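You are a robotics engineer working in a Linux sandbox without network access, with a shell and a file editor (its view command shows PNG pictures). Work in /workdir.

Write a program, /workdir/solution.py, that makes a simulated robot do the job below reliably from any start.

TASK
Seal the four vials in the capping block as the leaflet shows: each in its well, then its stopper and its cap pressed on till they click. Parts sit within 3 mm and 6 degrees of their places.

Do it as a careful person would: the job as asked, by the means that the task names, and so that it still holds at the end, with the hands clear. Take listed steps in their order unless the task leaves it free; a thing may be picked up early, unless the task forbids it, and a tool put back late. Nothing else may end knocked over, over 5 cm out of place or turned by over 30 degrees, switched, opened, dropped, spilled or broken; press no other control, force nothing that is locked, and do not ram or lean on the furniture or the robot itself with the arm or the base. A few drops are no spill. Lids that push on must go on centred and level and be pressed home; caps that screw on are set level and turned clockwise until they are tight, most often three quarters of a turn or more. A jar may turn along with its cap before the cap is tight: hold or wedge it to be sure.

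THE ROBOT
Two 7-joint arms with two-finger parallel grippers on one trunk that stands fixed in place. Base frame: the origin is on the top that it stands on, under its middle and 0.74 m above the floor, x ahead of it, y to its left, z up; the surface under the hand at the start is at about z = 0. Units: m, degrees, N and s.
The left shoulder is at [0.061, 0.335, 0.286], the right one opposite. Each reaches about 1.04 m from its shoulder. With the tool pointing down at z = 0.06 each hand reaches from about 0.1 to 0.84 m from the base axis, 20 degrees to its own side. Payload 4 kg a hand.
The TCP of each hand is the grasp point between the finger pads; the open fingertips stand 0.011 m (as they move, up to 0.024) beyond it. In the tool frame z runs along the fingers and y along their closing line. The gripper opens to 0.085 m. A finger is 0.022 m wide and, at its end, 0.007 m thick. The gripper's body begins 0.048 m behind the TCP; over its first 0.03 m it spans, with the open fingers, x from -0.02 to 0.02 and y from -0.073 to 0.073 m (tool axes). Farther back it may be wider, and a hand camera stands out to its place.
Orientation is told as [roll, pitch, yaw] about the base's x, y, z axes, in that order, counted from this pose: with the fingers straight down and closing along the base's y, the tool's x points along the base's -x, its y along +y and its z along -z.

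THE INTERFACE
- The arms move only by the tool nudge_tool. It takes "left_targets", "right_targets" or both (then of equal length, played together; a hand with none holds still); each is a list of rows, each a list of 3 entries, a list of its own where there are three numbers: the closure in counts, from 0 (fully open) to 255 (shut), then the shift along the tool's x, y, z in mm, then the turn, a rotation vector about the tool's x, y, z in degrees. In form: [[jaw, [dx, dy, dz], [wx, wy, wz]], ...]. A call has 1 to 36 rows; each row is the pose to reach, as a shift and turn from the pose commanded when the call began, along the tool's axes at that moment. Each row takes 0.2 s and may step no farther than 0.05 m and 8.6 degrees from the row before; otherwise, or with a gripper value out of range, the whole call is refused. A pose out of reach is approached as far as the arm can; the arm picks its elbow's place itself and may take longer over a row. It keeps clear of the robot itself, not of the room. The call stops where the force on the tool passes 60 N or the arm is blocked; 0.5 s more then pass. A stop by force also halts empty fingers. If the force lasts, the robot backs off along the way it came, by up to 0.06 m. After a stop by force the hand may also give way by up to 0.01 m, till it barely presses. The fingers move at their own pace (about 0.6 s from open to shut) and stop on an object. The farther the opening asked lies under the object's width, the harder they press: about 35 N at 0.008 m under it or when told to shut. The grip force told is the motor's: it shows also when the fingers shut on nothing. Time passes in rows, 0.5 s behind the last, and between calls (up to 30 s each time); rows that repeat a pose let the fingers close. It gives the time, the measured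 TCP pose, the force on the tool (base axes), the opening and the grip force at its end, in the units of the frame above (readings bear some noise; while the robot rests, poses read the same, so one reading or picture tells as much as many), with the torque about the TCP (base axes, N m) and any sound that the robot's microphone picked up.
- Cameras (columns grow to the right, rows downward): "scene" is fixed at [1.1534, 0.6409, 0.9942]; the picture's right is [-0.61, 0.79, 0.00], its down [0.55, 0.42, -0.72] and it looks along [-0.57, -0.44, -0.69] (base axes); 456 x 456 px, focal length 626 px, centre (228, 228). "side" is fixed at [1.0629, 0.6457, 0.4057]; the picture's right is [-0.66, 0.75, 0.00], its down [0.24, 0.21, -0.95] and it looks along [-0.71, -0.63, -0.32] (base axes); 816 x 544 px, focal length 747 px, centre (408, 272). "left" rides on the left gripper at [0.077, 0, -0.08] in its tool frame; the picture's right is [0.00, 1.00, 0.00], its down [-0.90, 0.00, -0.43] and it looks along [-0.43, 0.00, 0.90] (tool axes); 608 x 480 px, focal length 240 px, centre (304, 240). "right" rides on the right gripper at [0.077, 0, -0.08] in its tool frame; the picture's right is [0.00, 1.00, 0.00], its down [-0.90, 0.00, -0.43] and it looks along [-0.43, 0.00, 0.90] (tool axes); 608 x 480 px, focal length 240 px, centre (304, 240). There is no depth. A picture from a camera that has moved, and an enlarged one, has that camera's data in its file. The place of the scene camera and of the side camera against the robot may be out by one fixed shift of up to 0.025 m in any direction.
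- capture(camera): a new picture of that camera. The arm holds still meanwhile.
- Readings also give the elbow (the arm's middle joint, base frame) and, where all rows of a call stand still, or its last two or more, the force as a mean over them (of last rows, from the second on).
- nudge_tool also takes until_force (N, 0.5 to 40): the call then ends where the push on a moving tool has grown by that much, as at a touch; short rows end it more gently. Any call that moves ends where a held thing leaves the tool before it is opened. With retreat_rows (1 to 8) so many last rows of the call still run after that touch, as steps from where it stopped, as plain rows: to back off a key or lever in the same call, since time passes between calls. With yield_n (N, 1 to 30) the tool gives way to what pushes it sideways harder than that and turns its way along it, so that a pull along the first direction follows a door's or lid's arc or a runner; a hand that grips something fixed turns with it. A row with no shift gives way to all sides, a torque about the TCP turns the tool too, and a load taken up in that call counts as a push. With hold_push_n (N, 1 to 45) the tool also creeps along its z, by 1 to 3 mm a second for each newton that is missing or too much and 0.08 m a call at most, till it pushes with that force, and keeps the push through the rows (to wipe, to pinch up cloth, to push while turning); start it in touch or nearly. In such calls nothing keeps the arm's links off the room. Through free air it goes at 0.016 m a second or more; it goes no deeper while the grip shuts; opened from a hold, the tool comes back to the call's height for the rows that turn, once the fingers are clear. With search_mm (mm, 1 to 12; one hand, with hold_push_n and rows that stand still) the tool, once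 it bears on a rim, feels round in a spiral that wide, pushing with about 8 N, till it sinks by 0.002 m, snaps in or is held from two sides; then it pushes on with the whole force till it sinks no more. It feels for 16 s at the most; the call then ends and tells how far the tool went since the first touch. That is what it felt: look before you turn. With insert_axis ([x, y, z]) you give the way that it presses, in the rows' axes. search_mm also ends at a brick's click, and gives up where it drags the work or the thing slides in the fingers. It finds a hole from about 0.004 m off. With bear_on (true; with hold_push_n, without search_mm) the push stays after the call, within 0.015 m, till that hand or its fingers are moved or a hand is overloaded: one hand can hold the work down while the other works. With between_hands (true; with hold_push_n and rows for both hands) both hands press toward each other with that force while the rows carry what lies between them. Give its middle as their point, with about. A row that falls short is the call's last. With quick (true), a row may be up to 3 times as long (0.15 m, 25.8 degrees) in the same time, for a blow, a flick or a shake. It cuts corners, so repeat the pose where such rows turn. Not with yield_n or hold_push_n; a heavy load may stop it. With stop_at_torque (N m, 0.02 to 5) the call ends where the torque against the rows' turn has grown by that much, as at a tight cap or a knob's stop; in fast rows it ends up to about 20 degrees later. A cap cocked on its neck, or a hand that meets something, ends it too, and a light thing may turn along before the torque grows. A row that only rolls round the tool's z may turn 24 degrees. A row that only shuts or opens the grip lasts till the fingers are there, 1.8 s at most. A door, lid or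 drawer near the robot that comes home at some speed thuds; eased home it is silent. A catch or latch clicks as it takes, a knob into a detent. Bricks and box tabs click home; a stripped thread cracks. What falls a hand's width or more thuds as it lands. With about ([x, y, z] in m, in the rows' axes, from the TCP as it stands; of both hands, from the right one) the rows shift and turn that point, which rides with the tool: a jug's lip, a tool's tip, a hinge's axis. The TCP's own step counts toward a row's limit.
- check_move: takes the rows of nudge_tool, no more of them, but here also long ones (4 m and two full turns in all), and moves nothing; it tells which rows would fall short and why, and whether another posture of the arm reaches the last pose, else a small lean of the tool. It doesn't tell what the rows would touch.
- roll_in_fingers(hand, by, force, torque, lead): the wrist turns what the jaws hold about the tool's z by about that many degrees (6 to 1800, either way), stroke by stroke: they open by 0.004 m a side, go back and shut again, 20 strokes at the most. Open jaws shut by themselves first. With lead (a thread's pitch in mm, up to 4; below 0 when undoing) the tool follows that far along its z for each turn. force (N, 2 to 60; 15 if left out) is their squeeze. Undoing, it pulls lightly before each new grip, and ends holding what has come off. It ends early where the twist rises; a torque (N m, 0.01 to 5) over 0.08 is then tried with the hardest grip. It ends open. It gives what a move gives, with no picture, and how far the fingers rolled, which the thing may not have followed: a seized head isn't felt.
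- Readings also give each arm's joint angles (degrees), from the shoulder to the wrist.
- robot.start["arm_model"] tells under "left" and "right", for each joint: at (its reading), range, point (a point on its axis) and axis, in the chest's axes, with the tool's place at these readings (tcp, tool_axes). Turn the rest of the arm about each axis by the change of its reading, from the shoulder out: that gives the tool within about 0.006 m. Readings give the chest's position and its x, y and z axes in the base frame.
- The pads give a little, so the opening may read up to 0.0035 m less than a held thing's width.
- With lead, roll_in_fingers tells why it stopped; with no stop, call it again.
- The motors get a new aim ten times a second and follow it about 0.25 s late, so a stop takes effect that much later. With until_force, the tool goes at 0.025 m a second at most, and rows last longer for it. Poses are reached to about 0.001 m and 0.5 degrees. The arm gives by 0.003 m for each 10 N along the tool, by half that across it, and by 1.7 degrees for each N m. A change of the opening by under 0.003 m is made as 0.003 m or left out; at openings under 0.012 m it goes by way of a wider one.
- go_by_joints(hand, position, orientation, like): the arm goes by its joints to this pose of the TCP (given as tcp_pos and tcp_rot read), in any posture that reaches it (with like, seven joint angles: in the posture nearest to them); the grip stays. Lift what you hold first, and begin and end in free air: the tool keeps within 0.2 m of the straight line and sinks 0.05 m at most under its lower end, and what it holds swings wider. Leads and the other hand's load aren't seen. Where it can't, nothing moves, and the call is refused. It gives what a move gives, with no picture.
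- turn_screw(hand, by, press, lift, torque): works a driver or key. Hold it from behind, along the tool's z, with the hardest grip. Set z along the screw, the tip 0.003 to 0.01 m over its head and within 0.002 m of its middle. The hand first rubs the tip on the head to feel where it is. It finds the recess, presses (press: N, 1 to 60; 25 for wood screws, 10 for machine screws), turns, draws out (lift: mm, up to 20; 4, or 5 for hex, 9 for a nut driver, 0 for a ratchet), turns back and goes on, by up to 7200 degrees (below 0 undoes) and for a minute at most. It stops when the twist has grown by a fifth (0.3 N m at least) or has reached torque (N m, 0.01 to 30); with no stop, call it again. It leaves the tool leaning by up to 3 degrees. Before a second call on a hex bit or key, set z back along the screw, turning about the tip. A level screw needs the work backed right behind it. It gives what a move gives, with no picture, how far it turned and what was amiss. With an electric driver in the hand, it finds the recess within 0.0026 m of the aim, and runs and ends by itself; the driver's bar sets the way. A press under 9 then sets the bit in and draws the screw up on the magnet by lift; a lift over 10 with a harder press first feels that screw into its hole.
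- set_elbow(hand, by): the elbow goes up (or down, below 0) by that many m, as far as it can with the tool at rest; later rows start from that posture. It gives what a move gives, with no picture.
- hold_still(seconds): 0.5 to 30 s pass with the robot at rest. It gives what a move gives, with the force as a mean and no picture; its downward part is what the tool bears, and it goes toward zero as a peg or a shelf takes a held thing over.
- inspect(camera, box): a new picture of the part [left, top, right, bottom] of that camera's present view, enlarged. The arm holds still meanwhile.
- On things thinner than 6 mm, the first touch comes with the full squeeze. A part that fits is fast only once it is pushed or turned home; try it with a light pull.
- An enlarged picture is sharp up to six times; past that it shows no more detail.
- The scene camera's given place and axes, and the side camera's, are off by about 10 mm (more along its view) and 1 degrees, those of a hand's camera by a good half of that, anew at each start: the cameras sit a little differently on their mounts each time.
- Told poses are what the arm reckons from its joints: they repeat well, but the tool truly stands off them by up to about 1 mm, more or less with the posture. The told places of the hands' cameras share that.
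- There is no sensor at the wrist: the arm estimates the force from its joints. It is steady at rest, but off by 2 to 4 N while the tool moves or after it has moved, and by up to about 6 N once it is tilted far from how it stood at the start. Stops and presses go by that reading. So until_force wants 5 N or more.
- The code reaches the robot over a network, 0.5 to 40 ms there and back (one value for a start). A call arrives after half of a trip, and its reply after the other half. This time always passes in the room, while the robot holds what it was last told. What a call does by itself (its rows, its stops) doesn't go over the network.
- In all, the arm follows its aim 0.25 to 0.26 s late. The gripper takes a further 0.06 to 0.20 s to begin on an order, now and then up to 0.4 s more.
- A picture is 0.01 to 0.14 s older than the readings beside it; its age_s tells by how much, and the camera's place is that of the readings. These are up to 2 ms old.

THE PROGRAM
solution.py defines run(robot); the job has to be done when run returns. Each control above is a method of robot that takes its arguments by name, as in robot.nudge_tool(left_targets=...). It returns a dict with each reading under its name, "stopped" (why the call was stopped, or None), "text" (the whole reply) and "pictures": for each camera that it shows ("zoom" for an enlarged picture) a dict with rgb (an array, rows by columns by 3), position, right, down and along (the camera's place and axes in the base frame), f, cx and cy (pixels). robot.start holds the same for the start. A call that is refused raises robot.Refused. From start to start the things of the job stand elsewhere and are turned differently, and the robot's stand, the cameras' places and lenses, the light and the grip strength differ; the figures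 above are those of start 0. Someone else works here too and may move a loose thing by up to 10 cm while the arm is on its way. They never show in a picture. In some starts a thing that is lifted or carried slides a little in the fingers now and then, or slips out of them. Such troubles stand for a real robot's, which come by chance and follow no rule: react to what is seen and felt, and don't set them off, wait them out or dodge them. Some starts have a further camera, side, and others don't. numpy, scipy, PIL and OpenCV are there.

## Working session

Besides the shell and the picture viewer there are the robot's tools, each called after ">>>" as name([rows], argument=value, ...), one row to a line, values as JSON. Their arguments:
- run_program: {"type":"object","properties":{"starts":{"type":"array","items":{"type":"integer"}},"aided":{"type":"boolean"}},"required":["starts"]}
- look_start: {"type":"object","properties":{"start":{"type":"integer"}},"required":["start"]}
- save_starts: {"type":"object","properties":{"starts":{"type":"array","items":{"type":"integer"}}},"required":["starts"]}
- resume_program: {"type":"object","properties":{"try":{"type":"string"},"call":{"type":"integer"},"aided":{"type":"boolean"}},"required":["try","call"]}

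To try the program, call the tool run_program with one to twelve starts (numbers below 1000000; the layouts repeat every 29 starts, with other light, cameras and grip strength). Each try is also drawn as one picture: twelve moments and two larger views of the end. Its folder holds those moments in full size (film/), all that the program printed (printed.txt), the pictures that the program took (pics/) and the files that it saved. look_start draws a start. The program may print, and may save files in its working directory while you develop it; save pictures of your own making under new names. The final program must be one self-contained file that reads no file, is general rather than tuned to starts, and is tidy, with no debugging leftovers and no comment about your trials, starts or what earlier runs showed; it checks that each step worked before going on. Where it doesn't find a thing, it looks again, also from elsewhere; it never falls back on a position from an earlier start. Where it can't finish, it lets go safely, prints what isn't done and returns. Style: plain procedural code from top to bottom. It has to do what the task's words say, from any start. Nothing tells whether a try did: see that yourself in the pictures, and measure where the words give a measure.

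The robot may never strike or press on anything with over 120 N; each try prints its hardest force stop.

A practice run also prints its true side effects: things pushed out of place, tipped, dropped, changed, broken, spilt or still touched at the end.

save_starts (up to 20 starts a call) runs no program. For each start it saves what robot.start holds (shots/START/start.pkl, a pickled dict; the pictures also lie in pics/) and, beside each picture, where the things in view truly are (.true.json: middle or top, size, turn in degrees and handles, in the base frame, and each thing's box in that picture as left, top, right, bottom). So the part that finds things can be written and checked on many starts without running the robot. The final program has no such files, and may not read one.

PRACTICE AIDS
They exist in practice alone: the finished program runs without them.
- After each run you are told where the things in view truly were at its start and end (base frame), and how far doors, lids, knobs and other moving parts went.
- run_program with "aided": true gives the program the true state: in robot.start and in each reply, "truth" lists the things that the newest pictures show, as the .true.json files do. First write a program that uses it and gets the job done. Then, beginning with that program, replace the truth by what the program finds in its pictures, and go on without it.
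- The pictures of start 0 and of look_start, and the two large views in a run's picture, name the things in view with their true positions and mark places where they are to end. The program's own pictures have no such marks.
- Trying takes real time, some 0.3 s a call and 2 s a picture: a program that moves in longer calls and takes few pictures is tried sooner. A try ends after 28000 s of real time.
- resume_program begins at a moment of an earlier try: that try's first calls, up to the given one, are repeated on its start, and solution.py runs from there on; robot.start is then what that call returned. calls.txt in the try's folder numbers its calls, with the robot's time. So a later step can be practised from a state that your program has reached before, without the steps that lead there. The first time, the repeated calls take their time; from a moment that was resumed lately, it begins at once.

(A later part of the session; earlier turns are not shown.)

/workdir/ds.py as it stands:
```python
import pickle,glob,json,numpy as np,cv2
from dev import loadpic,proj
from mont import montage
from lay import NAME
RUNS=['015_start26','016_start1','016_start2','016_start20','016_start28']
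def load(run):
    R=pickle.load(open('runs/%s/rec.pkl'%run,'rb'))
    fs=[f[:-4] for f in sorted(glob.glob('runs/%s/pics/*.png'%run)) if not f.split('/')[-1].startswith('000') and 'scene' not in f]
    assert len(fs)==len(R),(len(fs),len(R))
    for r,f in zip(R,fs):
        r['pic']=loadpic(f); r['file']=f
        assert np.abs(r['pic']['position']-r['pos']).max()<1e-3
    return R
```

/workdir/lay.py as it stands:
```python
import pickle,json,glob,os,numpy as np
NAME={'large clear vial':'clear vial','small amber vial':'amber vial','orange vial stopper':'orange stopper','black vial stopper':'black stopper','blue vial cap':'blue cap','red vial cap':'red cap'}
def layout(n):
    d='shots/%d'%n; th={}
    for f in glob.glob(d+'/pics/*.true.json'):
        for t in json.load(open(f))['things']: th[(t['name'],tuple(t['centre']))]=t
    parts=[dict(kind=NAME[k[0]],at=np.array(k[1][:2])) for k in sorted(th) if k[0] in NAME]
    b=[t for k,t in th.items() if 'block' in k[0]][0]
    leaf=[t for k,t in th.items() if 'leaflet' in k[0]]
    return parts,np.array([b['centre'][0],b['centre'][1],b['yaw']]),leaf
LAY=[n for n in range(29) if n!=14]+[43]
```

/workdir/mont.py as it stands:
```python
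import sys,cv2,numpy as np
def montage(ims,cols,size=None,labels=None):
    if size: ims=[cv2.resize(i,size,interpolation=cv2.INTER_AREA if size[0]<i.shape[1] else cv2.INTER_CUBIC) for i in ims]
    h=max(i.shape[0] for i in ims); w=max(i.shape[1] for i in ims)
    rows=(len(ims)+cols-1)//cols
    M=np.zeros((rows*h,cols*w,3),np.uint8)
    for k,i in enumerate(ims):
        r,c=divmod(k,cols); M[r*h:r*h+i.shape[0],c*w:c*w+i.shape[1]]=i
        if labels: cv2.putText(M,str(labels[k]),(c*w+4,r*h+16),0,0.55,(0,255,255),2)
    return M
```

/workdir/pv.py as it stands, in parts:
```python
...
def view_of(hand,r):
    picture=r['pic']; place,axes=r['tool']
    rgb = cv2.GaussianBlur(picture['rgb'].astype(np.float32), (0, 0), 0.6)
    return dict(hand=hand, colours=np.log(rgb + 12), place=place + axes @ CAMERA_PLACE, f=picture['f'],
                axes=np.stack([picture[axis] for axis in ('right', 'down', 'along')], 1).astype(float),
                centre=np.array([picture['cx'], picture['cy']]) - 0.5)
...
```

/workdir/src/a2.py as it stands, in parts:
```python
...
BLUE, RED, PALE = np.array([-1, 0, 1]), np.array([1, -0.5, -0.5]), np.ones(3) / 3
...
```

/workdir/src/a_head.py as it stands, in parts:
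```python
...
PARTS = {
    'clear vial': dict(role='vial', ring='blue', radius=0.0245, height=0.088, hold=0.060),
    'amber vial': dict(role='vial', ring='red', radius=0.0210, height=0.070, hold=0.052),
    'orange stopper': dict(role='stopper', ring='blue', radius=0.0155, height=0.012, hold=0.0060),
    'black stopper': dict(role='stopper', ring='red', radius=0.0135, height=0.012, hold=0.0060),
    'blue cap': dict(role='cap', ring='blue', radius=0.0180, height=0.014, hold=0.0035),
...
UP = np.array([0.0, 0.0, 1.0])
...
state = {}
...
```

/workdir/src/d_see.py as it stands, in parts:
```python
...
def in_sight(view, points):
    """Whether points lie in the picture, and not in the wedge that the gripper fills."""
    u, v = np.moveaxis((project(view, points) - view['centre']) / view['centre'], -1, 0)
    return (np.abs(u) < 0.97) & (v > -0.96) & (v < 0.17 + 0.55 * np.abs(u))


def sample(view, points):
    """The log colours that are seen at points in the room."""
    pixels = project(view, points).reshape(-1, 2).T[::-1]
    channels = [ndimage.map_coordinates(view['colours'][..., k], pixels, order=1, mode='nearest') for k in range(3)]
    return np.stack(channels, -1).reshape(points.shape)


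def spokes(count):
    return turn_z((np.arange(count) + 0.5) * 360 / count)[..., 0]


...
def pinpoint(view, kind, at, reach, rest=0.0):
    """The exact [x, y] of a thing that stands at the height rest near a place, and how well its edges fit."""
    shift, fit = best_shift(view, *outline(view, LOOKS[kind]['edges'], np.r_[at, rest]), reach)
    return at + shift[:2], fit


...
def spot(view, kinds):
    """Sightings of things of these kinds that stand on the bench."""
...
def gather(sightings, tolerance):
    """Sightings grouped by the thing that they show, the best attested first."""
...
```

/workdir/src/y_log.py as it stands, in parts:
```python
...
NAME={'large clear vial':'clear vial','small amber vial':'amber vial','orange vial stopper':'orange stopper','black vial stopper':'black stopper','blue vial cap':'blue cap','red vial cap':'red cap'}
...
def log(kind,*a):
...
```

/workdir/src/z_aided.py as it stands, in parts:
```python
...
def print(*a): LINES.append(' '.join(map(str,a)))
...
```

```bash
cd /workdir && cat > an.py <<'E'
import sys,re,glob,numpy as np
from collections import Counter
for run in sorted(r for a in sys.argv[1:] for r in glob.glob('runs/'+a+'*')):
    L=open(run+'/log.txt').read().split('\n'); t=0; plan=''; out=[]; n=0; C=Counter(); shot=''
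    for i,l in enumerate(L):
        m=re.match(r'\s*(\d+\.\d) [lr] ',l)
        if m: t=float(m[1])
        s=l.strip(); w=s.split()
        if not w: continue
        f=lambda x:[float(a) for a in re.findall(r'-?\d+\.?\d*(?:e-?\d+)?',x)]
        bad=None; C[w[0]]+=1
        if w[0]=='shot': shot=w[1]
        if w[0]=='PLAN': n+=1; plan='#%d '%n+re.sub(r'\s+',' ',s[5:])[:62]
        elif w[0]=='PICK' and (s.endswith('None') or np.hypot(*(np.array(f(s)[:2])-f(s)[2:4]))>0.003): bad=s
        elif w[0]=='AGAIN' and (f(s)[2]<0.36 or np.hypot(*f(s)[:2])>1.5): bad=s
        elif w[0]=='INHAND' and 'TRUE' in s and (np.abs(f(s)[3:6]).max()>2 or f(s)[6]>3): bad=s
        elif w[0]=='LOWER' and abs(f(s)[0])>1.6: bad=s
        elif w[0]=='PRESSED' and (f(s)[1]<1 or not -2.2<f(s)[0]<0.8): bad=s
        elif w[0]=='TOP' and (f(s)[2]<0.42 or np.hypot(*f(s)[:2])>1.6): bad=s
        elif w[0] in('UNTWISTED','SLID','Traceback','NOTE'): bad=s[:150]
        elif 'stopped' in l and 'until_force' not in l: bad=re.sub(r'err.*stopped','',s)[:130]
        elif 'stopped' in l and "'until_force': 12" in l: bad='PICK TOUCH '+s[:100]
        elif 'left the tool' in l or 'thud' in l: bad=s[:40]+s[-90:]
        if bad: out.append('  %d s%s L%d %s | %s'%(t,shot,i+1,plan,bad))
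    print(run,'plans',n,'checks',C['check'],'stock',C['STOCK'],L[-1]); 
    for o in out[:12]: print(o)
    if len(out)>12: print('  ... %d more'%(len(out)-12))
E
python3 an.py 022 021_start29
```

```text
runs/021_start29 plans 12 checks 0 stock 1 cpu 41
  4 s L7  | UNTWISTED left 18.30 [  -0.2    2.3   -0.1   89.     0.2   88.9 -119.9]
  242 s52 L225 #7 orange stopper [ 0.011 -0.083] 0 left -12 97.50 150.00 2.04 [0 | INHAND left [-0.861 -0.034] 0.42 TRUE [ 0.4  0.1 -2.1] tilt 8
  246 s53 L231 #7 orange stopper [ 0.011 -0.083] 0 left -12 97.50 150.00 2.04 [0 | INHAND left [-0.41  1.31] 0.43 TRUE [-0.4  0.2 -1.8] tilt 8
  249 s53 L234 #7 orange stopper [ 0.011 -0.083] 0 left -12 97.50 150.00 2.04 [0 | LOWER left 1.81
  281 s58 L265 #8 black stopper [0.072 0.067] 1 right -12 -135.00 -157.50 2.75 [ | LOWER right 1.80
runs/022_start36 plans 13 checks 0 stock 1 cpu 44
  5 s L7  | UNTWISTED right 18.70 [  -9.3    2.5   -9.4   88.7    0.2   88.9 -120. ]
  306 s60 L280 #9 orange stopper [ 0.195 -0.18 ] 0 left 0 105.00 105.00 0.76 [ 0 | INHAND left [-0.204  0.034] 0.52 TRUE [-0.2  1.  -1. ] tilt 5
  309 s61 L286 #9 orange stopper [ 0.195 -0.18 ] 0 left 0 105.00 105.00 0.76 [ 0 | INHAND left [-0.988 -0.205] 0.50 TRUE [-0.6  0.8 -0.9] tilt 6
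runs/022_start38 plans 14 checks 0 stock 3 cpu 43
  4 s L7  | UNTWISTED left 7.80 [ -6.9   2.3  -6.9  89.    0.2  88.7 120. ]
  364 s73 L360 #12 blue cap [ 0.154 -0.248] 0 left -12 172.50 150.00 1.37 [0.203  | PICK blue cap [ 0.154 -0.248] None
runs/022_start44 plans 13 checks 0 stock 65 cpu 66
  274 s51 L209 #6 black stopper [0.195 0.222] 2 right -12 -112.50 142.50 1.28 [  | PICK black stopper [0.195 0.222] None
  674 s144 L597 #12 blue cap [ 0.327 -0.617] 0 right -24 120.00 172.50 2.25 [ 0.21 | TOP blue cap [-0.044 -0.398] 0.41
  683 s148 L614 #13 red cap [ 0.36 -0.455] 1 right -12 150.00 157.50 2.19 [ 0.221  | INHAND right [-4.28 -0.17] 0.36 TRUE [-0.2 -0.6 -4.8] tilt 4
  683 s148 L615 #13 red cap [ 0.36 -0.455] 1 right -12 150.00 157.50 2.19 [ 0.221  | SLID [-0.004 -0.   ]
  686 s148 L618 #13 red cap [ 0.36 -0.455] 1 right -12 150.00 157.50 2.19 [ 0.221  | LOWER right -2.08
runs/022_start48 plans 43 checks 0 stock 138 cpu 150
  194 s36 L141 #4 orange stopper [0.078 0.019] None right 24 15.00 -52.50 4.81 [ | AGAIN [0.89 1.98] 0.14 False
  215 s42 L162 #5 orange stopper [0.078 0.019] None right 33 15.00 -112.50 5.38  | AGAIN [1.9  3.19] 0.12 False
  298 s64 L232 #9 clear vial [0.194 0.421] 0 right -24 135.00 -127.50 2.67 [0.21 | LOWER right 12.80
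  307 s65 L238 #10 clear vial [0.194 0.42 ] 0 right 12 -67.50 -82.50 2.21 [0.209  | PICK clear vial [0.194 0.42 ] [0.191 0.422]
  308 s66 L241 #10 clear vial [0.194 0.42 ] 0 right 12 -67.50 -82.50 2.21 [0.209  | AGAIN [2.92 2.68] 0.13 False
  333 s69 L255 #11 orange stopper [0.078 0.019] None left 24 15.00 45.00 5.81 [0. | PICK orange stopper [0.078 0.019] None
  432 s90 L358 #15 orange stopper [0.078 0.02 ] None right 24 15.00 -52.50 6.31 [ | AGAIN [-2.15  3.24] 0.13 False
  453 s96 L379 #16 orange stopper [0.078 0.019] None right 33 15.00 -112.50 7.14  | AGAIN [ 1.65 -0.89] 0.12 False
  507 s107 L431 #18 orange stopper [0.078 0.019] 3 left 24 15.00 37.50 7.46 [ 0.20 | AGAIN [-0.24 -2.47] 0.10 False
  540 s113 L453 #19 orange stopper [0.078 0.019] 3 right 24 15.00 15.00 8.24 [ 0.2 | PICK orange stopper [0.078 0.019] None
  561 s119 L474 #20 orange stopper [0.078 0.019] None right 33 15.00 -112.50 8.67  | AGAIN [-3.06  0.12] 0.12 False
  593 s125 L497 #21 orange stopper [0.078 0.019] 3 left 24 15.00 37.50 8.98 [ 0.20 | AGAIN [-2.75  2.19] 0.09 False
  ... 22 more
runs/022_start49 plans 18 checks 0 stock 13 cpu 104
  181 s29 L99 #2 red cap [ 0.141 -0.425] None right -33 142.50 105.00 4.72 [ 0. | PICK red cap [ 0.141 -0.425] None
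  295 s49 L184 #5 clear vial [ 0.169 -0.043] 3 right 0 -112.50 127.50 1.48 [ 0.2 | INHAND right [ 7.79 -3.18] 0.32 TRUE [-0.3  0.6  6.6] tilt 0
  295 s49 L185 #5 clear vial [ 0.169 -0.043] 3 right 0 -112.50 127.50 1.48 [ 0.2 | SLID [ 0.006 -0.003]
  299 s49 L188 #5 clear vial [ 0.169 -0.043] 3 right 0 -112.50 127.50 1.48 [ 0.2 | LOWER right 6.80
  301 s50 L193 #5 clear vial [ 0.169 -0.043] 3 right 0 -112.50 127.50 1.48 [ 0.2 | INHAND right [ 8.32 -4.1 ] 0.32 TRUE [-0.4 -0.6  6.3] tilt 0
  301 s50 L194 #5 clear vial [ 0.169 -0.043] 3 right 0 -112.50 127.50 1.48 [ 0.2 | SLID [ 0.007 -0.004]
  304 s50 L197 #5 clear vial [ 0.169 -0.043] 3 right 0 -112.50 127.50 1.48 [ 0.2 | LOWER right 6.90
  312 s50 L202 #5 clear vial [ 0.169 -0.043] 3 right 0 -112.50 127.50 1.48 [ 0.2 | LOWER right 11.90
  427 s72 L288 #8 amber vial [ 0.341 -0.342] 1 left 12 112.50 97.50 2.10 [ 0.237 | AGAIN [1.7  1.01] 0.09 False
  484 s84 L340 #10 amber vial [ 0.095 -0.238] 2 left -24 -127.50 -112.50 4.30 [ 0 | LOWER left 15.80
  624 s110 L491 #15 blue cap [ 0.073 -0.767] 3 right 0 90.00 127.50 0.91 [ 0.238 - | TOP orange stopper [ 0.58 -1.69] 0.58
  707 s125 L582 #18 blue cap [ 0.362 -0.446] 0 left 24 105.00 105.00 2.21 [ 0.237  | TOP orange stopper [-0.72  1.63] 0.57
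  ... 2 more
runs/022_start52 plans 13 checks 0 stock 1 cpu 58
  159 s33 L123 #3 clear vial [0.087 0.097] 3 right -12 -75.00 -97.50 1.32 [ 0.19 | SLID [0.003 0.   ]
  199 s43 L171 #5 orange stopper [ 0.321 -0.121] 0 right 0 7.50 37.50 0.40 [0.21 | INHAND right [2.84 1.07] 0.46 TRUE [-0.5  1.   2.2] tilt 0
  199 s43 L172 #5 orange stopper [ 0.321 -0.121] 0 right 0 7.50 37.50 0.40 [0.21 | SLID [0.003 0.001]
  202 s43 L175 #5 orange stopper [ 0.321 -0.121] 0 right 0 7.50 37.50 0.40 [0.21 | LOWER right 2.70
  321 s68 L319 #10 blue cap [ 0.284 -0.409] 3 left 12 82.50 90.00 0.97 [ 0.192 -0 | TOP orange stopper [-0.44 -3.64] 0.53
  323 s68 L323 #10 blue cap [ 0.284 -0.409] 3 left 12 82.50 90.00 0.97 [ 0.192 -0 | LOWER left 10.19
  325 s69 L328 #10 blue cap [ 0.284 -0.409] 3 left 12 82.50 90.00 0.97 [ 0.192 -0 | TOP orange stopper [-0.14 -3.61] 0.56
  328 s69 L332 #10 blue cap [ 0.284 -0.409] 3 left 12 82.50 90.00 0.97 [ 0.192 -0 | LOWER left 9.69
  330 s70 L337 #10 blue cap [ 0.284 -0.409] 3 left 12 82.50 90.00 0.97 [ 0.192 -0 | TOP orange stopper [-0.19 -3.63] 0.57
  330 s70 L338 #10 blue cap [ 0.284 -0.409] 3 left 12 82.50 90.00 0.97 [ 0.192 -0 | INHAND left [ 1.09 -0.17] 0.57 TRUE [-0.5  0.2  0.3] tilt 7
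  332 s70 L341 #10 blue cap [ 0.284 -0.409] 3 left 12 82.50 90.00 0.97 [ 0.192 -0 | LOWER left 6.92
  334 s71 L346 #10 blue cap [ 0.284 -0.409] 3 left 12 82.50 90.00 0.97 [ 0.192 -0 | TOP orange stopper [-0.24 -3.4 ] 0.56
  ... 6 more
runs/022_start54 plans 16 checks 0 stock 8 cpu 77
  209 s43 L140 #3 clear vial [ 0.352 -0.254] 3 right -12 142.50 97.50 1.30 [ 0.2 | LOWER right 8.10
  246 s46 L161 #4 black stopper [-0.031 -0.325] None right -33 -22.50 45.00 9.24 | 246.2 r n2  -> [  0.333  -0.567   0.046  45.    -33.   ]  in row 2 (right hand): the held thing left the tool; the commanded pose 
  246 s46 L162 #4 black stopper [-0.031 -0.325] None right -33 -22.50 45.00 9.24 | LOWER right 17.98
  416 s81 L336 #11 black stopper [ 0.172 -0.722] 2 right -12 105.00 142.50 1.41 [ | INHAND right [ 0.21 -1.31] 0.51 TRUE [-0.8 -0.6 -0.9] tilt 5
  421 s82 L342 #11 black stopper [ 0.172 -0.722] 2 right -12 105.00 142.50 1.41 [ | INHAND right [-0.31  -0.966] 0.51 TRUE [-0.3 -0.7 -0.5] tilt 5
  463 s92 L399 #13 blue cap [ 0.231 -0.765] 3 right 0 112.50 135.00 0.92 [ 0.218  | TOP orange stopper [ 1.01 -1.59] 0.57
  486 s97 L429 #14 red cap [ 0.288 -0.652] 2 right -12 127.50 142.50 1.49 [ 0.215 | INHAND right [-2.8   0.27] 0.49 TRUE [-0.5 -0.1 -3.2] tilt 2
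  486 s97 L430 #14 red cap [ 0.288 -0.652] 2 right -12 127.50 142.50 1.49 [ 0.215 | SLID [-0.003 -0.   ]
  489 s97 L433 #14 red cap [ 0.288 -0.652] 2 right -12 127.50 142.50 1.49 [ 0.215 | LOWER right -1.71
runs/022_start57 plans 16 checks 0 stock 5 cpu 54
  4 s L7  | UNTWISTED left 7.80 [ -5.2   2.2  -5.2  89.    0.2  88.8 120.2]
  138 s26 L97 #2 clear vial [ 0.3 -0.16] 0 left 0 172.50 157.50 0.38 [0.145 0.0 | INHAND left [ 8.07 -0.93] 0.40 TRUE [-0.  -0.3  5.5] tilt 3
  138 s26 L98 #2 clear vial [ 0.3 -0.16] 0 left 0 172.50 157.50 0.38 [0.145 0.0 | SLID [ 0.009 -0.   ]
  141 s26 L101 #2 clear vial [ 0.3 -0.16] 0 left 0 172.50 157.50 0.38 [0.145 0.0 | LOWER left 6.20
  144 s27 L106 #2 clear vial [ 0.3 -0.16] 0 left 0 172.50 157.50 0.38 [0.145 0.0 | INHAND left [ 6.84 -0.77] 0.37 TRUE [-0.1  0.7  5.6] tilt 1
  144 s27 L107 #2 clear vial [ 0.3 -0.16] 0 left 0 172.50 157.50 0.38 [0.145 0.0 | SLID [ 0.008 -0.   ]
  147 s27 L110 #2 clear vial [ 0.3 -0.16] 0 left 0 172.50 157.50 0.38 [0.145 0.0 | LOWER left 5.70
  149 s28 L115 #2 clear vial [ 0.3 -0.16] 0 left 0 172.50 157.50 0.38 [0.145 0.0 | INHAND left [ 6.07 -1.16] 0.36 TRUE [-0.3 -0.4  5.2] tilt 0
  149 s28 L116 #2 clear vial [ 0.3 -0.16] 0 left 0 172.50 157.50 0.38 [0.145 0.0 | SLID [ 0.007 -0.   ]
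  153 s28 L119 #2 clear vial [ 0.3 -0.16] 0 left 0 172.50 157.50 0.38 [0.145 0.0 | LOWER left 5.10
  155 s29 L124 #2 clear vial [ 0.3 -0.16] 0 left 0 172.50 157.50 0.38 [0.145 0.0 | INHAND left [ 5.41 -0.75] 0.37 TRUE [-0.   0.1  5.1] tilt 1
  155 s29 L125 #2 clear vial [ 0.3 -0.16] 0 left 0 172.50 157.50 0.38 [0.145 0.0 | SLID [ 0.006 -0.   ]
  ... 9 more
```

```bash
cd /workdir && cat > sh.sh <<'E'
#!/bin/bash
sed -n "$2,$3p" runs/$1/log.txt | grep -v -E "^   (shot|elbow)" | sed -E "s/stopped in row [0-9]+ \((left|right) hand\): the force[^.]*/STOP/; s/ +/ /g; s/elb[0-9.]+//; s/\{'until_force': ([0-9]+)\}/u\1/" | cut -c1-${4:-150}
E
chmod +x sh.sh; cat > pm.py <<'E'
import cv2,glob,sys
from mont import *
# pm.py cols run:shot ...
cols=int(sys.argv[1]); ims=[]
for a in sys.argv[2:]:
    run,k=a.split(':'); run=glob.glob('runs/'+run+'*')[0]
    fs=sorted([f for f in glob.glob(run+'/pics/*.png') if not f.split('/')[-1].startswith('000')],key=lambda f:int(f.split('/')[-1].split('_')[0]))
    ims.append(cv2.imread(fs[int(k)]))
w=min(1600//cols,608)
cv2.imwrite('v/c.png',montage(ims,cols,size=(w,w*480//608),labels=[a[9:] for a in sys.argv[2:]]))
E
sed -i "s/for f in sorted(glob.glob('runs\/%s\/pics\/\*.png'%run))/for f in sorted(glob.glob('runs\/%s\/pics\/*.png'%run),key=lambda f:int(f.split('\/')[-1].split('_')[0]))/" ds.py
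./sh.sh 022_start52 314 324; echo; ./sh.sh 022_start48 222 238; echo; ./sh.sh 022_start49 198 204; echo;  ./sh.sh 022_start49 330 343; echo; ./sh.sh 022_start54 130 164; python3 pm.py 3 022_start48:35 022_start48:36 022_start48:69 022_start52:68 022_start44:51 022_start44:148
```

```text
 INHAND left [0.72 0. ] 0.49 TRUE [-0.6 -0. -0.1] tilt 0
 316.5 l n2 -> [ 0.286 -0.407 0.048 82.5 12. ] err [-0.4 0.5 0.4] F[0.2, -0.3, -0.4] w0.0359 g32  
 321.4 l n20 -> [ 0.192 -0.081 0.174 90. 12. ] err [-1.2 -0.5 -0.5] F[-0.5, 1.1, -0.7] w0.0359 g33  
 RINGS [[0.7 4.29]] [1.]
 TOP orange stopper [-0.44 -3.64] 0.53
 INHAND left [ 0.374 -0.068] 0.60 TRUE [-0.7 0. 0.3] tilt 0
 322.6 l n2 -> [ 0.193 -0.1 0.133 90. 12. ] err [-0.3 0.2 -0.3] F[0.8, -0.1, 0.5] w0.0359 g32  
 323.9 l n5 u7 -> [ 0.193 -0.1 0.114 90. 12. ] err [-0.5 -0. 11.7] F[-0.1, 0.3, 2.4] w0.0359 g32  STOP
 LOWER left 10.19
 325.0 l n3 -> [ 0.192 -0.081 0.174 90. 12. ] err [-0.6 -0.6 0.5] F[-0.2, -0.5, 0.3] w0.0359 g33  

 287.9 r n19 -> [ 0.206 0.043 0.35 98.683 0. ] err [-0.6 -0. -0.1] F[-0.5, -0.4, -1.4] w0.0483 g30  
 290.2 r n8 -> [ 0.206 0.043 0.35 158.683 0. ] err [-0.3 0.4 0.3] F[0.2, -1.4, -2.0] w0.0483 g29  
 292.5 r n8 -> [ 0.206 0.043 0.35 218.683 0. ] err [ 0.8 -0.3 -0.6] F[0.8, -0.6, -1.2] w0.0483 g29  
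 STOCK [ 0.21 0.04 -92.19] 8 []
 295.9 r n13 -> [ 0.21 0.404 0.165 135. -24. ] err [-1. 0.4 -0.6] F[-0.7, -1.3, -2.5] w0.0483 g30  
 297.1 r n3 -> [ 0.194 0.42 0.079 135. -24. ] err [-0.7 0.3 1.5] F[0.8, -0.3, -1.6] w0.0483 g29  
 298.5 r n5 u7 -> [ 0.194 0.42 0.059 135. -24. ] err [-0.9 0.1 14.3] F[-0.5, -0.6, 0.2] w0.0483 g29  STOP
 LOWER right 12.80
 299.6 r n1 -> [ 0.193 0.42 0.074 135. -24. ] err [ 0.5 -0.6 0. ] F[-0.1, 0.0, -1.3] w0.0597 g0  
 301.4 r n5 -> [ 0.193 0.42 0.165 135. -24. ] err [ 0.7 -0.3 -0.1] F[0.1, 0.1, -0.6] w0.0597 g0  
 PLAN clear vial [0.194 0.42 ] 0 right 12 -67.50 -82.50 2.21 [0.209 0.145]
 307.5 r n21 -> [ 0.204 0.396 0.164 292.5 12. ] err [-0.6 0.6 0.2] F[-0.7, -0.2, 0.2] w0.0657 g0  
 PICK clear vial [0.194 0.42 ] [0.191 0.422]

 305.9 r n2 -> [ 0.232 -0.526 0.106 127.5 0. ] err [-0.4 -0.2 0.2] F[0.4, -0.1, -0.9] w0.0484 g24  
 310.3 r n17 -> [ 0.164 -0.052 0.168 247.5 0. ] err [ 0.6 -0.1 -0.4] F[0.2, -2.6, 0.3] w0.0484 g24  
 311.4 r n3 -> [ 0.168 -0.043 0.078 247.5 0. ] err [0.7 0.3 0.8] F[0.7, 0.2, -0.2] w0.0484 g24  
 312.7 r n5 u7 -> [ 0.168 -0.043 0.059 247.5 0. ] err [ 1.4 0.7 13.4] F[1.4, -0.6, 1.8] w0.0484 g24  STOP
 LOWER right 11.90
 313.8 r n1 -> [ 0.169 -0.042 0.072 247.5 0. ] err [-0.8 -0.5 0.1] F[-0.2, 1.3, 2.5] w0.0589 g0  
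 315.4 r n5 -> [ 0.169 -0.042 0.168 247.5 0. ] err [-0.4 -0.5 0.8] F[3.3, -1.4, -0.2] w0.0589 g0  

 474.2 l n1 -> [ 0.096 -0.237 0.052 -127.5 -24. ] err [-0.1 0.5 0.4] F[-0.2, -0.9, 0.1] w0.0421 g24  
 INHAND left [-0.542 -0.054] 0.48 TRUE [-1.6 -0.3 0.7] tilt 0
 476.0 l n5 -> [ 0.096 -0.237 0.104 -127.5 -24. ] err [-0.2 0. -0. ] F[-0.6, -0.5, 0.2] w0.0421 g24  
 481.1 l n20 -> [ 0.247 -0.444 0.103 247.5 -24. ] err [0.6 0.6 0.5] F[-0.5, 0.8, 0.8] w0.0421 g24  
 RINGS [[-0.173 -0.082]] [0.18]
 INHAND left [0.534 0.112] 0.51 TRUE [-0.6 -0.9 0.6] tilt 0
 482.4 l n1 -> [ 0.238 -0.465 0.086 247.5 -24. ] err [0.8 0.5 0.3] F[1.3, -2.4, 0.2] w0.0421 g24  
 484.1 l n8 u7 -> [ 0.238 -0.465 0.057 247.5 -24. ] err [ 0.1 -0.1 17.3] F[-1.2, -0.7, 2.5] w0.0421 g24  STOP
 LOWER left 15.80
 485.7 l n2 -> [ 0.247 -0.444 0.103 247.5 -24. ] err [ 0.7 0.6 -0.6] F[0.6, -1.8, 1.2] w0.0421 g24  
 487.2 l n3 -> [ 0.247 -0.444 0.103 247.5 -24. ] err [-0. -1.2 1.7] F[-0.2, -1.1, 2.4] w0.0421 g24  

 RINGS [] []
 200.9 r n15 -> [ 0.322 -0.477 0.35 0.738 0. ] err [-0.3 0.1 0.9] F[-0.4, -0.4, 0.0] w0.0483 g27  
 203.6 r n8 -> [ 0.322 -0.477 0.35 60.738 0. ] err [-0.4 -0.3 -0.4] F[-0.8, 1.1, 0.7] w0.0483 g27  
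 STOCK [ 0.21 -0.42 -87.4 ] 11 []
 206.9 r n11 -> [ 0.358 -0.259 0.168 142.5 -12. ] err [-0.2 0.2 -0. ] F[-0.3, 0.0, -1.5] w0.0483 g26  
 208.0 r n3 -> [ 0.353 -0.254 0.078 142.5 -12. ] err [-0.1 0.3 -0.3] F[-1.5, 0.8, -0.5] w0.0483 g26  
 209.4 r n5 u7 -> [ 0.353 -0.254 0.059 142.5 -12. ] err [ 0.8 -0.2 9.6] F[-0.9, 0.3, 1.5] w0.0483 g27  STOP
 LOWER right 8.10
 210.4 r n1 -> [ 0.354 -0.255 0.068 142.5 -12. ] err [0. 0. 0.] F[-1.0, 0.4, 1.1] w0.0595 g0  
 212.1 r n6 -> [ 0.354 -0.255 0.168 142.5 -12. ] err [-0.2 0. -0. ] F[-0.7, -0.6, 0.6] w0.0595 g0  
 PLAN black stopper [-0.031 -0.325] None right -33 -22.50 45.00 9.24 [ 0.34 -0.56]
 220.9 r n15 -> [ -0.021 -0.162 0.19 241.35 -14.368] err [ 0.1 -0.3 0.2] F[-1.8, 0.7, 1.4] w0.0428 g0  
 224.4 r n15 -> [ -0.064 -0.312 0.085 337.5 -33. ] err [-0.6 0.2 0.7] F[-2.7, 0.6, 1.7] w0.0428 g0  
 PICK black stopper [-0.031 -0.325] [-0.033 -0.323]
 228.0 r n2 -> [ -0.041 -0.32 0.046 -22.5 -33. ] err [-0.5 -0.3 0. ] F[-1.4, 1.2, 1.7] w0.0428 g0  
 AGAIN [-0.04 -0.119] 0.52 True
 229.3 r n3 u12 -> [ -0.041 -0.32 0.028 -22.5 -33. ] err [-0.3 0.6 -0.2] F[-2.5, 1.3, 2.2] w0.0428 g0  
 230.5 r n1 -> [ -0.041 -0.32 0.028 -22.5 -33. ] err [-0.3 0.6 -0.3] F[-2.3, 1.3, 1.9] w0.0255 g21  
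 INHAND right [-1.1 -0.04] 0.47 TRUE [-0.3 0.1 0.2] tilt 1
 231.5 r n2 -> [ -0.041 -0.32 0.046 -22.5 -33. ] err [0. 0.2 0.4] F[-1.1, 0.0, 0.2] w0.0255 g21  
 235.6 r n16 -> [ -0.07 -0.241 0.19 240.449 -33. ] err [-0.2 0. 0.1] F[-1.9, -1.7, 0.8] w0.0255 g21  
 239.4 r n16 -> [ 0.23 -0.179 0.19 114.598 -33. ] err [-0.3 -0.3 -0.3] F[-1.7, 0.4, -0.2] w0.0255 g21  
 243.1 r n15 -> [ 0.315 -0.585 0.085 45. -33. ] err [-0.2 -0.1 0.2] F[-0.1, 0.7, -0.2] w0.0255 g21  
 246.2 r n2 -> [ 0.333 -0.567 0.046 45. -33. ] err [0.3 0.6 0. ] F[-1.3, 1.1, 0.3] w0.0187 g0  stopped in row 2 (right hand): the held thing left the 
 LOWER right 17.98
 247.0 r n1 -> [ 0.333 -0.566 0.046 44.808 -32.8 ] err [0.1 0.3 0. ] F[-1.8, 1.6, 0.3] w0.0367 g0  
 247.9 r n2 -> [ 0.333 -0.566 0.076 44.808 -32.8 ] err [ 0. 0. -0.4] F[-0.3, 0.8, -0.4] w0.0367 g0  
```

View /workdir/v/c.png

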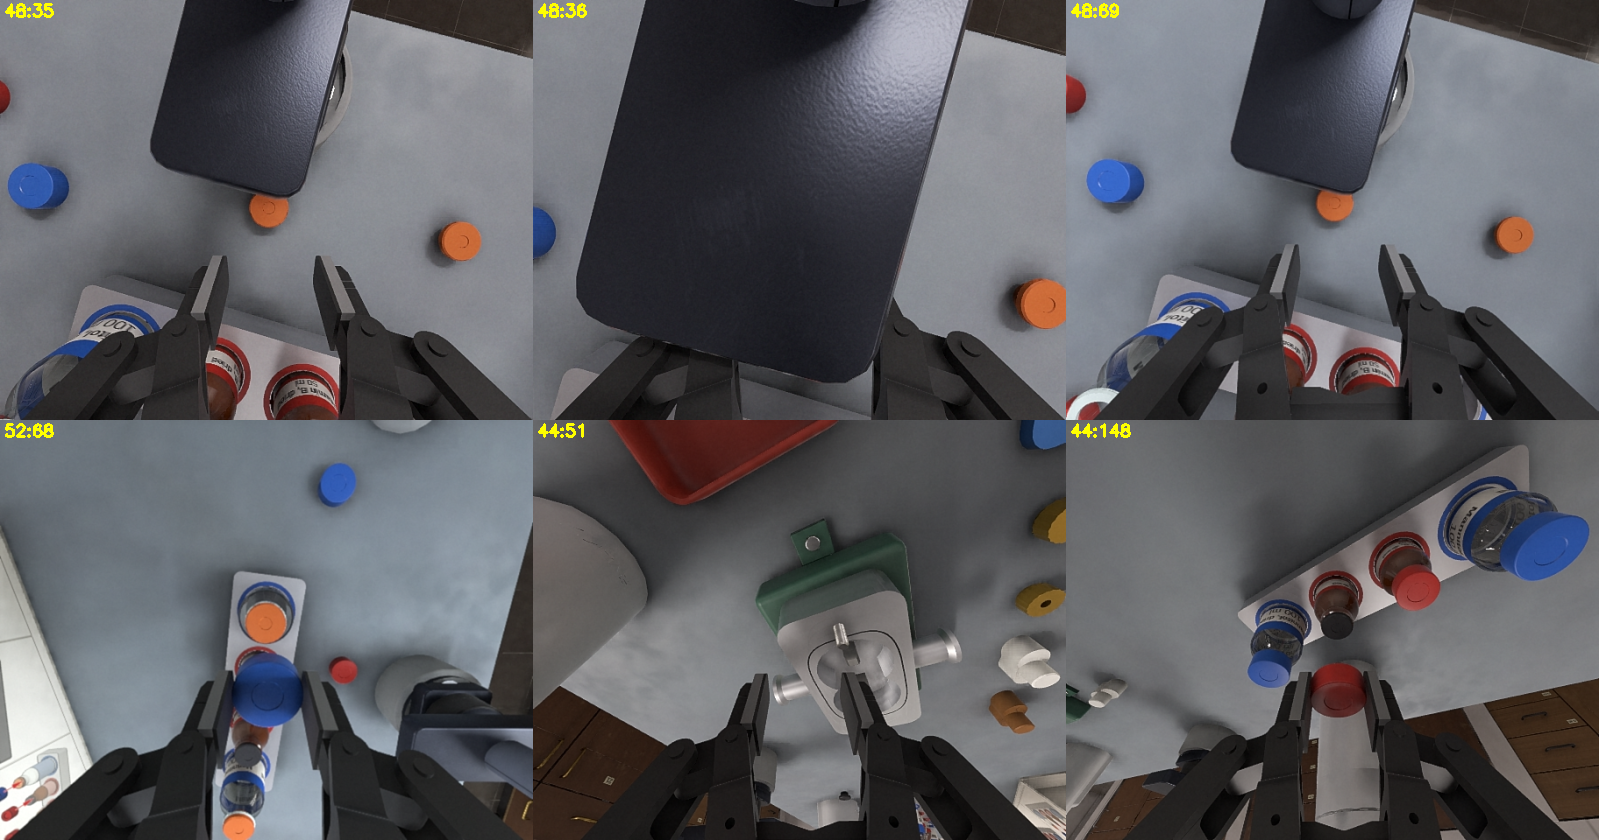

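```bash
cd /workdir && ./sh.sh 022_start49 344 352; ./sh.sh 022_start52 346 362 | grep -v err; grep -h INHAND runs/022_*/log.txt runs/021*/log.txt | awk '{print}' | wc -l; python3 - <<'E'
import pickle,glob,numpy as np,cv2
from pv import *
from mont import montage
ims=[];labs=[];seen=set()
for run in ['022_start49','022_start48','022_start44','022_start57','021_start33']:
    R=load(run)
    for k,r in enumerate(R):
        if r['load'] and 'vial' in r['load']['kind'] and r['tool'][0][2]>0.09:
            key=(r['load']['kind'],int(round(r['poses'][r['hand']][4])))
            if key not in seen and r['tool'][0][2]<0.2:
                seen.add(key); ims.append((key,r['pic']['rgb'][150:420,200:410,::-1],'%s %d'%(key[0][:5],key[1])))
ims.sort(key=lambda x:x[0])
cv2.imwrite('v/c.png',montage([np.ascontiguousarray(i[1]) for i in ims],5,size=(315,405),labels=[i[2] for i in ims]))
E
```

```text
 RINGS [[0.295 0.065] [0.398 0.408]] [0.18 1. ]
 INHAND left [0.986 0.084] 0.51 TRUE [-0.5 -0.2 -0.3] tilt 0
 488.4 l n1 -> [ 0.238 -0.464 0.086 247.5 -24. ] err [ 1. 0.8 -0.7] F[0.2, -1.4, -1.3] w0.0421 g24  
 490.5 l n8 u7 -> [ 0.238 -0.464 0.057 247.5 -24. ] err [-0.5 -0.1 1.3] F[-1.0, -0.1, 3.5] w0.0421 g24  
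 LOWER left -0.20
 492.2 l n1 -> [ 0.238 -0.464 0.057 247.5 -24. ] err [-1.5 0.2 1.4] F[0.4, -1.2, 2.2] w0.0519 g0  
 493.3 l n3 -> [ 0.238 -0.464 0.103 247.5 -24. ] err [-0.6 0.1 -1.6] F[-0.3, -0.9, 0.1] w0.0515 g0  
 TOP amber vial [-0.231 -0.529] 0.52
 TOP orange stopper [-0.24 -3.4 ] 0.56
 INHAND left [ 1.6 -0.07] 0.51 TRUE [ 0. 0.3 -0.6] tilt 14
 LOWER left 5.79
 LOWER left 4.01
 PLAN blue cap [ 0.285 -0.41 ] 3 left -12 -45.00 -52.50 1.29 [ 0.193 -0.103]
 PICK blue cap [ 0.285 -0.41 ] [ 0.285 -0.411]
235
```

View /workdir/v/c.png

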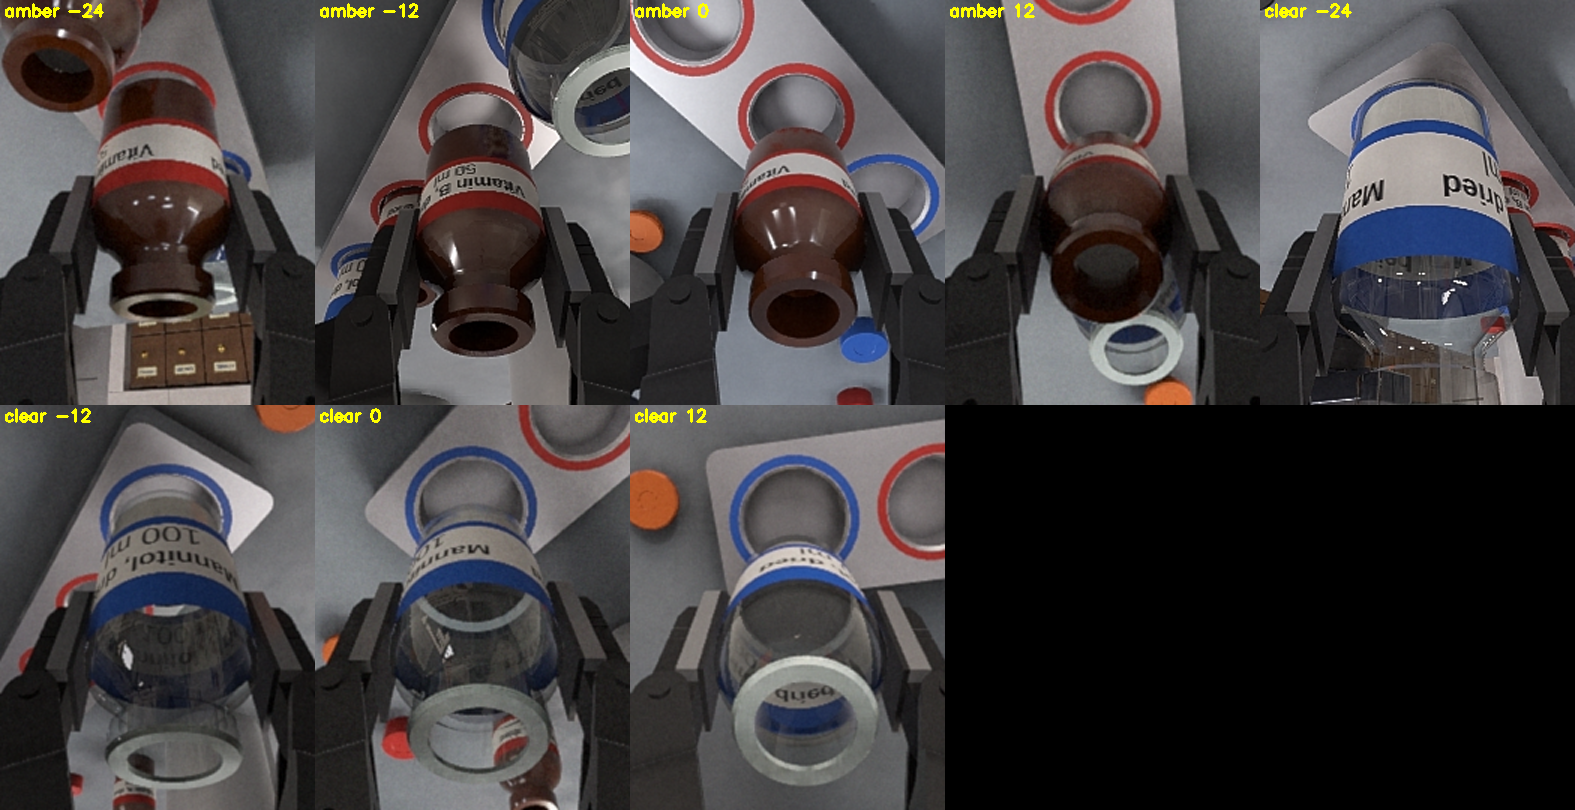

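```bash
cd /workdir && cat > p9.py <<'E'
from pv import *
from multiprocessing import Pool
def one(run):
    R=load(run); L=open('runs/%s/log.txt'%run).read().split('\n')
    first=next(i for i,l in enumerate(L) if 'MOUNT' in l); last=max(i for i in range(first) if 'STOCK' in L[i])
    n=sum('shot' in l for l in L[:last]); state['mount']=R[n]['mount']
    V=[view_of(r['hand'],r) for r in R[:n]]
    T=[(NAME[t['name']],np.array(t['centre'][:2])) for r in R[:n] for t in r['truth'] if t['name'] in NAME]
    S=[s for v in V for s in spot(v,list(PARTS))]; out=[]; blk=R[n]['block']
    for g in gather(S,0.008):
        if len(g['seen'])<2: continue
        true=any(k==g['kind'] and np.hypot(*(a-g['at']))<0.015 for k,a in T)
        P=np.r_[g['at'],PARTS[g['kind']]['height']]
        ins=sum(bool(in_sight(v,P)) and np.hypot(*(v['place'][:2]-g['at']))<0.45 for v in V)
        r=PARTS[g['kind']]['radius']
        pl=[np.ptp(np.percentile(sample(s['view'],np.r_[g['at'],0]+(r+0.014)*spokes(24))@PALE,[20,80])) for s in g['seen']]
        fit=[pinpoint(s['view'],g['kind'],g['at'],0.002)[1] for s in g['seen']]
        out.append((true,g['kind'],run[4:],len(g['seen']),ins,round(float(np.median(pl)),2),round(float(np.mean(fit)),2),round(np.hypot(*(g['at']-blk[:2])),2),g['at'].round(2)))
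    return out
if __name__=='__main__':
    O=[o for x in Pool(2).map(one,[r[5:] for r in sorted(glob.glob('runs/02[12]_*'))]+['019_start31']) for o in x]
    print('false:'); [print('  ',*o[1:]) for o in O if not o[0]]
    print('weak true:'); [print('  ',*o[1:]) for o in O if o[0] and (o[3]<3 or o[3]<0.7*o[4] or (o[5]>0.3 and 'vial' not in o[1]) or o[7]>0.45)]
    for k in PARTS: print(k,np.percentile([o[6] for o in O if o[0] and o[1]==k],[0,10,50]))
E
OMP_NUM_THREADS=1 python3 p9.py; cat > p7.py <<'E'
from pv import *
for kind in ('clear vial','amber vial'):
    acc=[]; zs=np.arange(0,0.066,0.0005)
    for run in ['022_start44','022_start36','022_start38']:
        R=load(run)
        for k,r in enumerate(R):
            if r['load'] and r['load']['kind']==kind and r['tool'][0][2]<0.07 and r['poses'][r['hand']][4]<1:
                state['mount']=r['mount']; v=view_of(r['hand'],r); pl,ax=r['tool']; c=pl+ax@r['load']['foot']
                d=(v['place']-c)*[1,1,0]; d/=np.linalg.norm(d); sp=spokes(48); sp=sp[sp@d>0.85]
                P=c+PARTS[kind]['radius']*sp+zs[:,None,None]*UP
                acc.append(np.linalg.norm(sample(v,P+0.0004*UP)-sample(v,P-0.0004*UP),axis=-1).mean(1))
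    a=np.median(acc,0); print(kind,len(acc),[(round(zs[i],4),round(a[i],2)) for i in range(1,len(a)-1) if a[i]>max(a[i-1],a[i+1],0.1)])
E
python3 p7.py
```

```text
false:
   black stopper start33 2 8 0.5 0.49 0.76 [0.19 0.17]
   black stopper start33 2 6 0.4 0.49 0.8 [0.19 0.22]
   black stopper start33 2 14 0.3 0.57 0.37 [ 0.28 -0.32]
   black stopper start36 2 10 0.36 0.69 0.15 [0.26 0.12]
   black stopper start44 3 6 0.35 0.48 0.63 [0.19 0.22]
   black stopper start44 2 10 0.32 0.44 0.56 [0.2  0.16]
   black stopper start44 2 8 0.57 0.47 0.58 [0.19 0.17]
   amber vial start54 2 6 0.51 0.53 0.35 [ 0.12 -0.08]
weak true:
   orange stopper start29 4 3 0.41 0.57 0.41 [ 0.01 -0.08]
   clear vial start33 2 4 0.27 0.64 0.34 [-0.02 -0.23]
   orange stopper start48 6 6 0.57 0.64 0.13 [0.08 0.02]
   orange stopper start49 12 10 0.34 0.59 0.12 [ 0.16 -0.34]
   black stopper start54 2 4 0.15 0.73 0.26 [-0.03 -0.33]
   black stopper start31 8 6 0.32 0.69 0.25 [0.17 0.28]
clear vial [0.64  0.672 0.72 ]
amber vial [0.55  0.582 0.635]
orange stopper [0.54  0.55  0.585]
black stopper [0.67  0.672 0.705]
blue cap [0.5  0.55 0.59]
red cap [0.59  0.601 0.63 ]
clear vial 6 [(np.float64(0.022), np.float32(0.31)), (np.float64(0.023), np.float32(0.33)), (np.float64(0.0265), np.float32(0.4)), (np.float64(0.0295), np.float32(0.1)), (np.float64(0.0355), np.float32(0.11)), (np.float64(0.0405), np.float32(0.18)), (np.float64(0.042), np.float32(0.17)), (np.float64(0.046), np.float32(0.2)), (np.float64(0.048), np.float32(0.1)), (np.float64(0.0505), np.float32(0.65)), (np.float64(0.0625), np.float32(0.37))]
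amber vial 7 [(np.float64(0.0035), np.float32(0.13)), (np.float64(0.022), np.float32(0.25)), (np.float64(0.0245), np.float32(0.65)), (np.float64(0.0325), np.float32(0.12)), (np.float64(0.0355), np.float32(0.36)), (np.float64(0.0365), np.float32(0.3)), (np.float64(0.0375), np.float32(0.81)), (np.float64(0.044), np.float32(0.21)), (np.float64(0.061), np.float32(0.1)), (np.float64(0.063), np.float32(0.1))]
```

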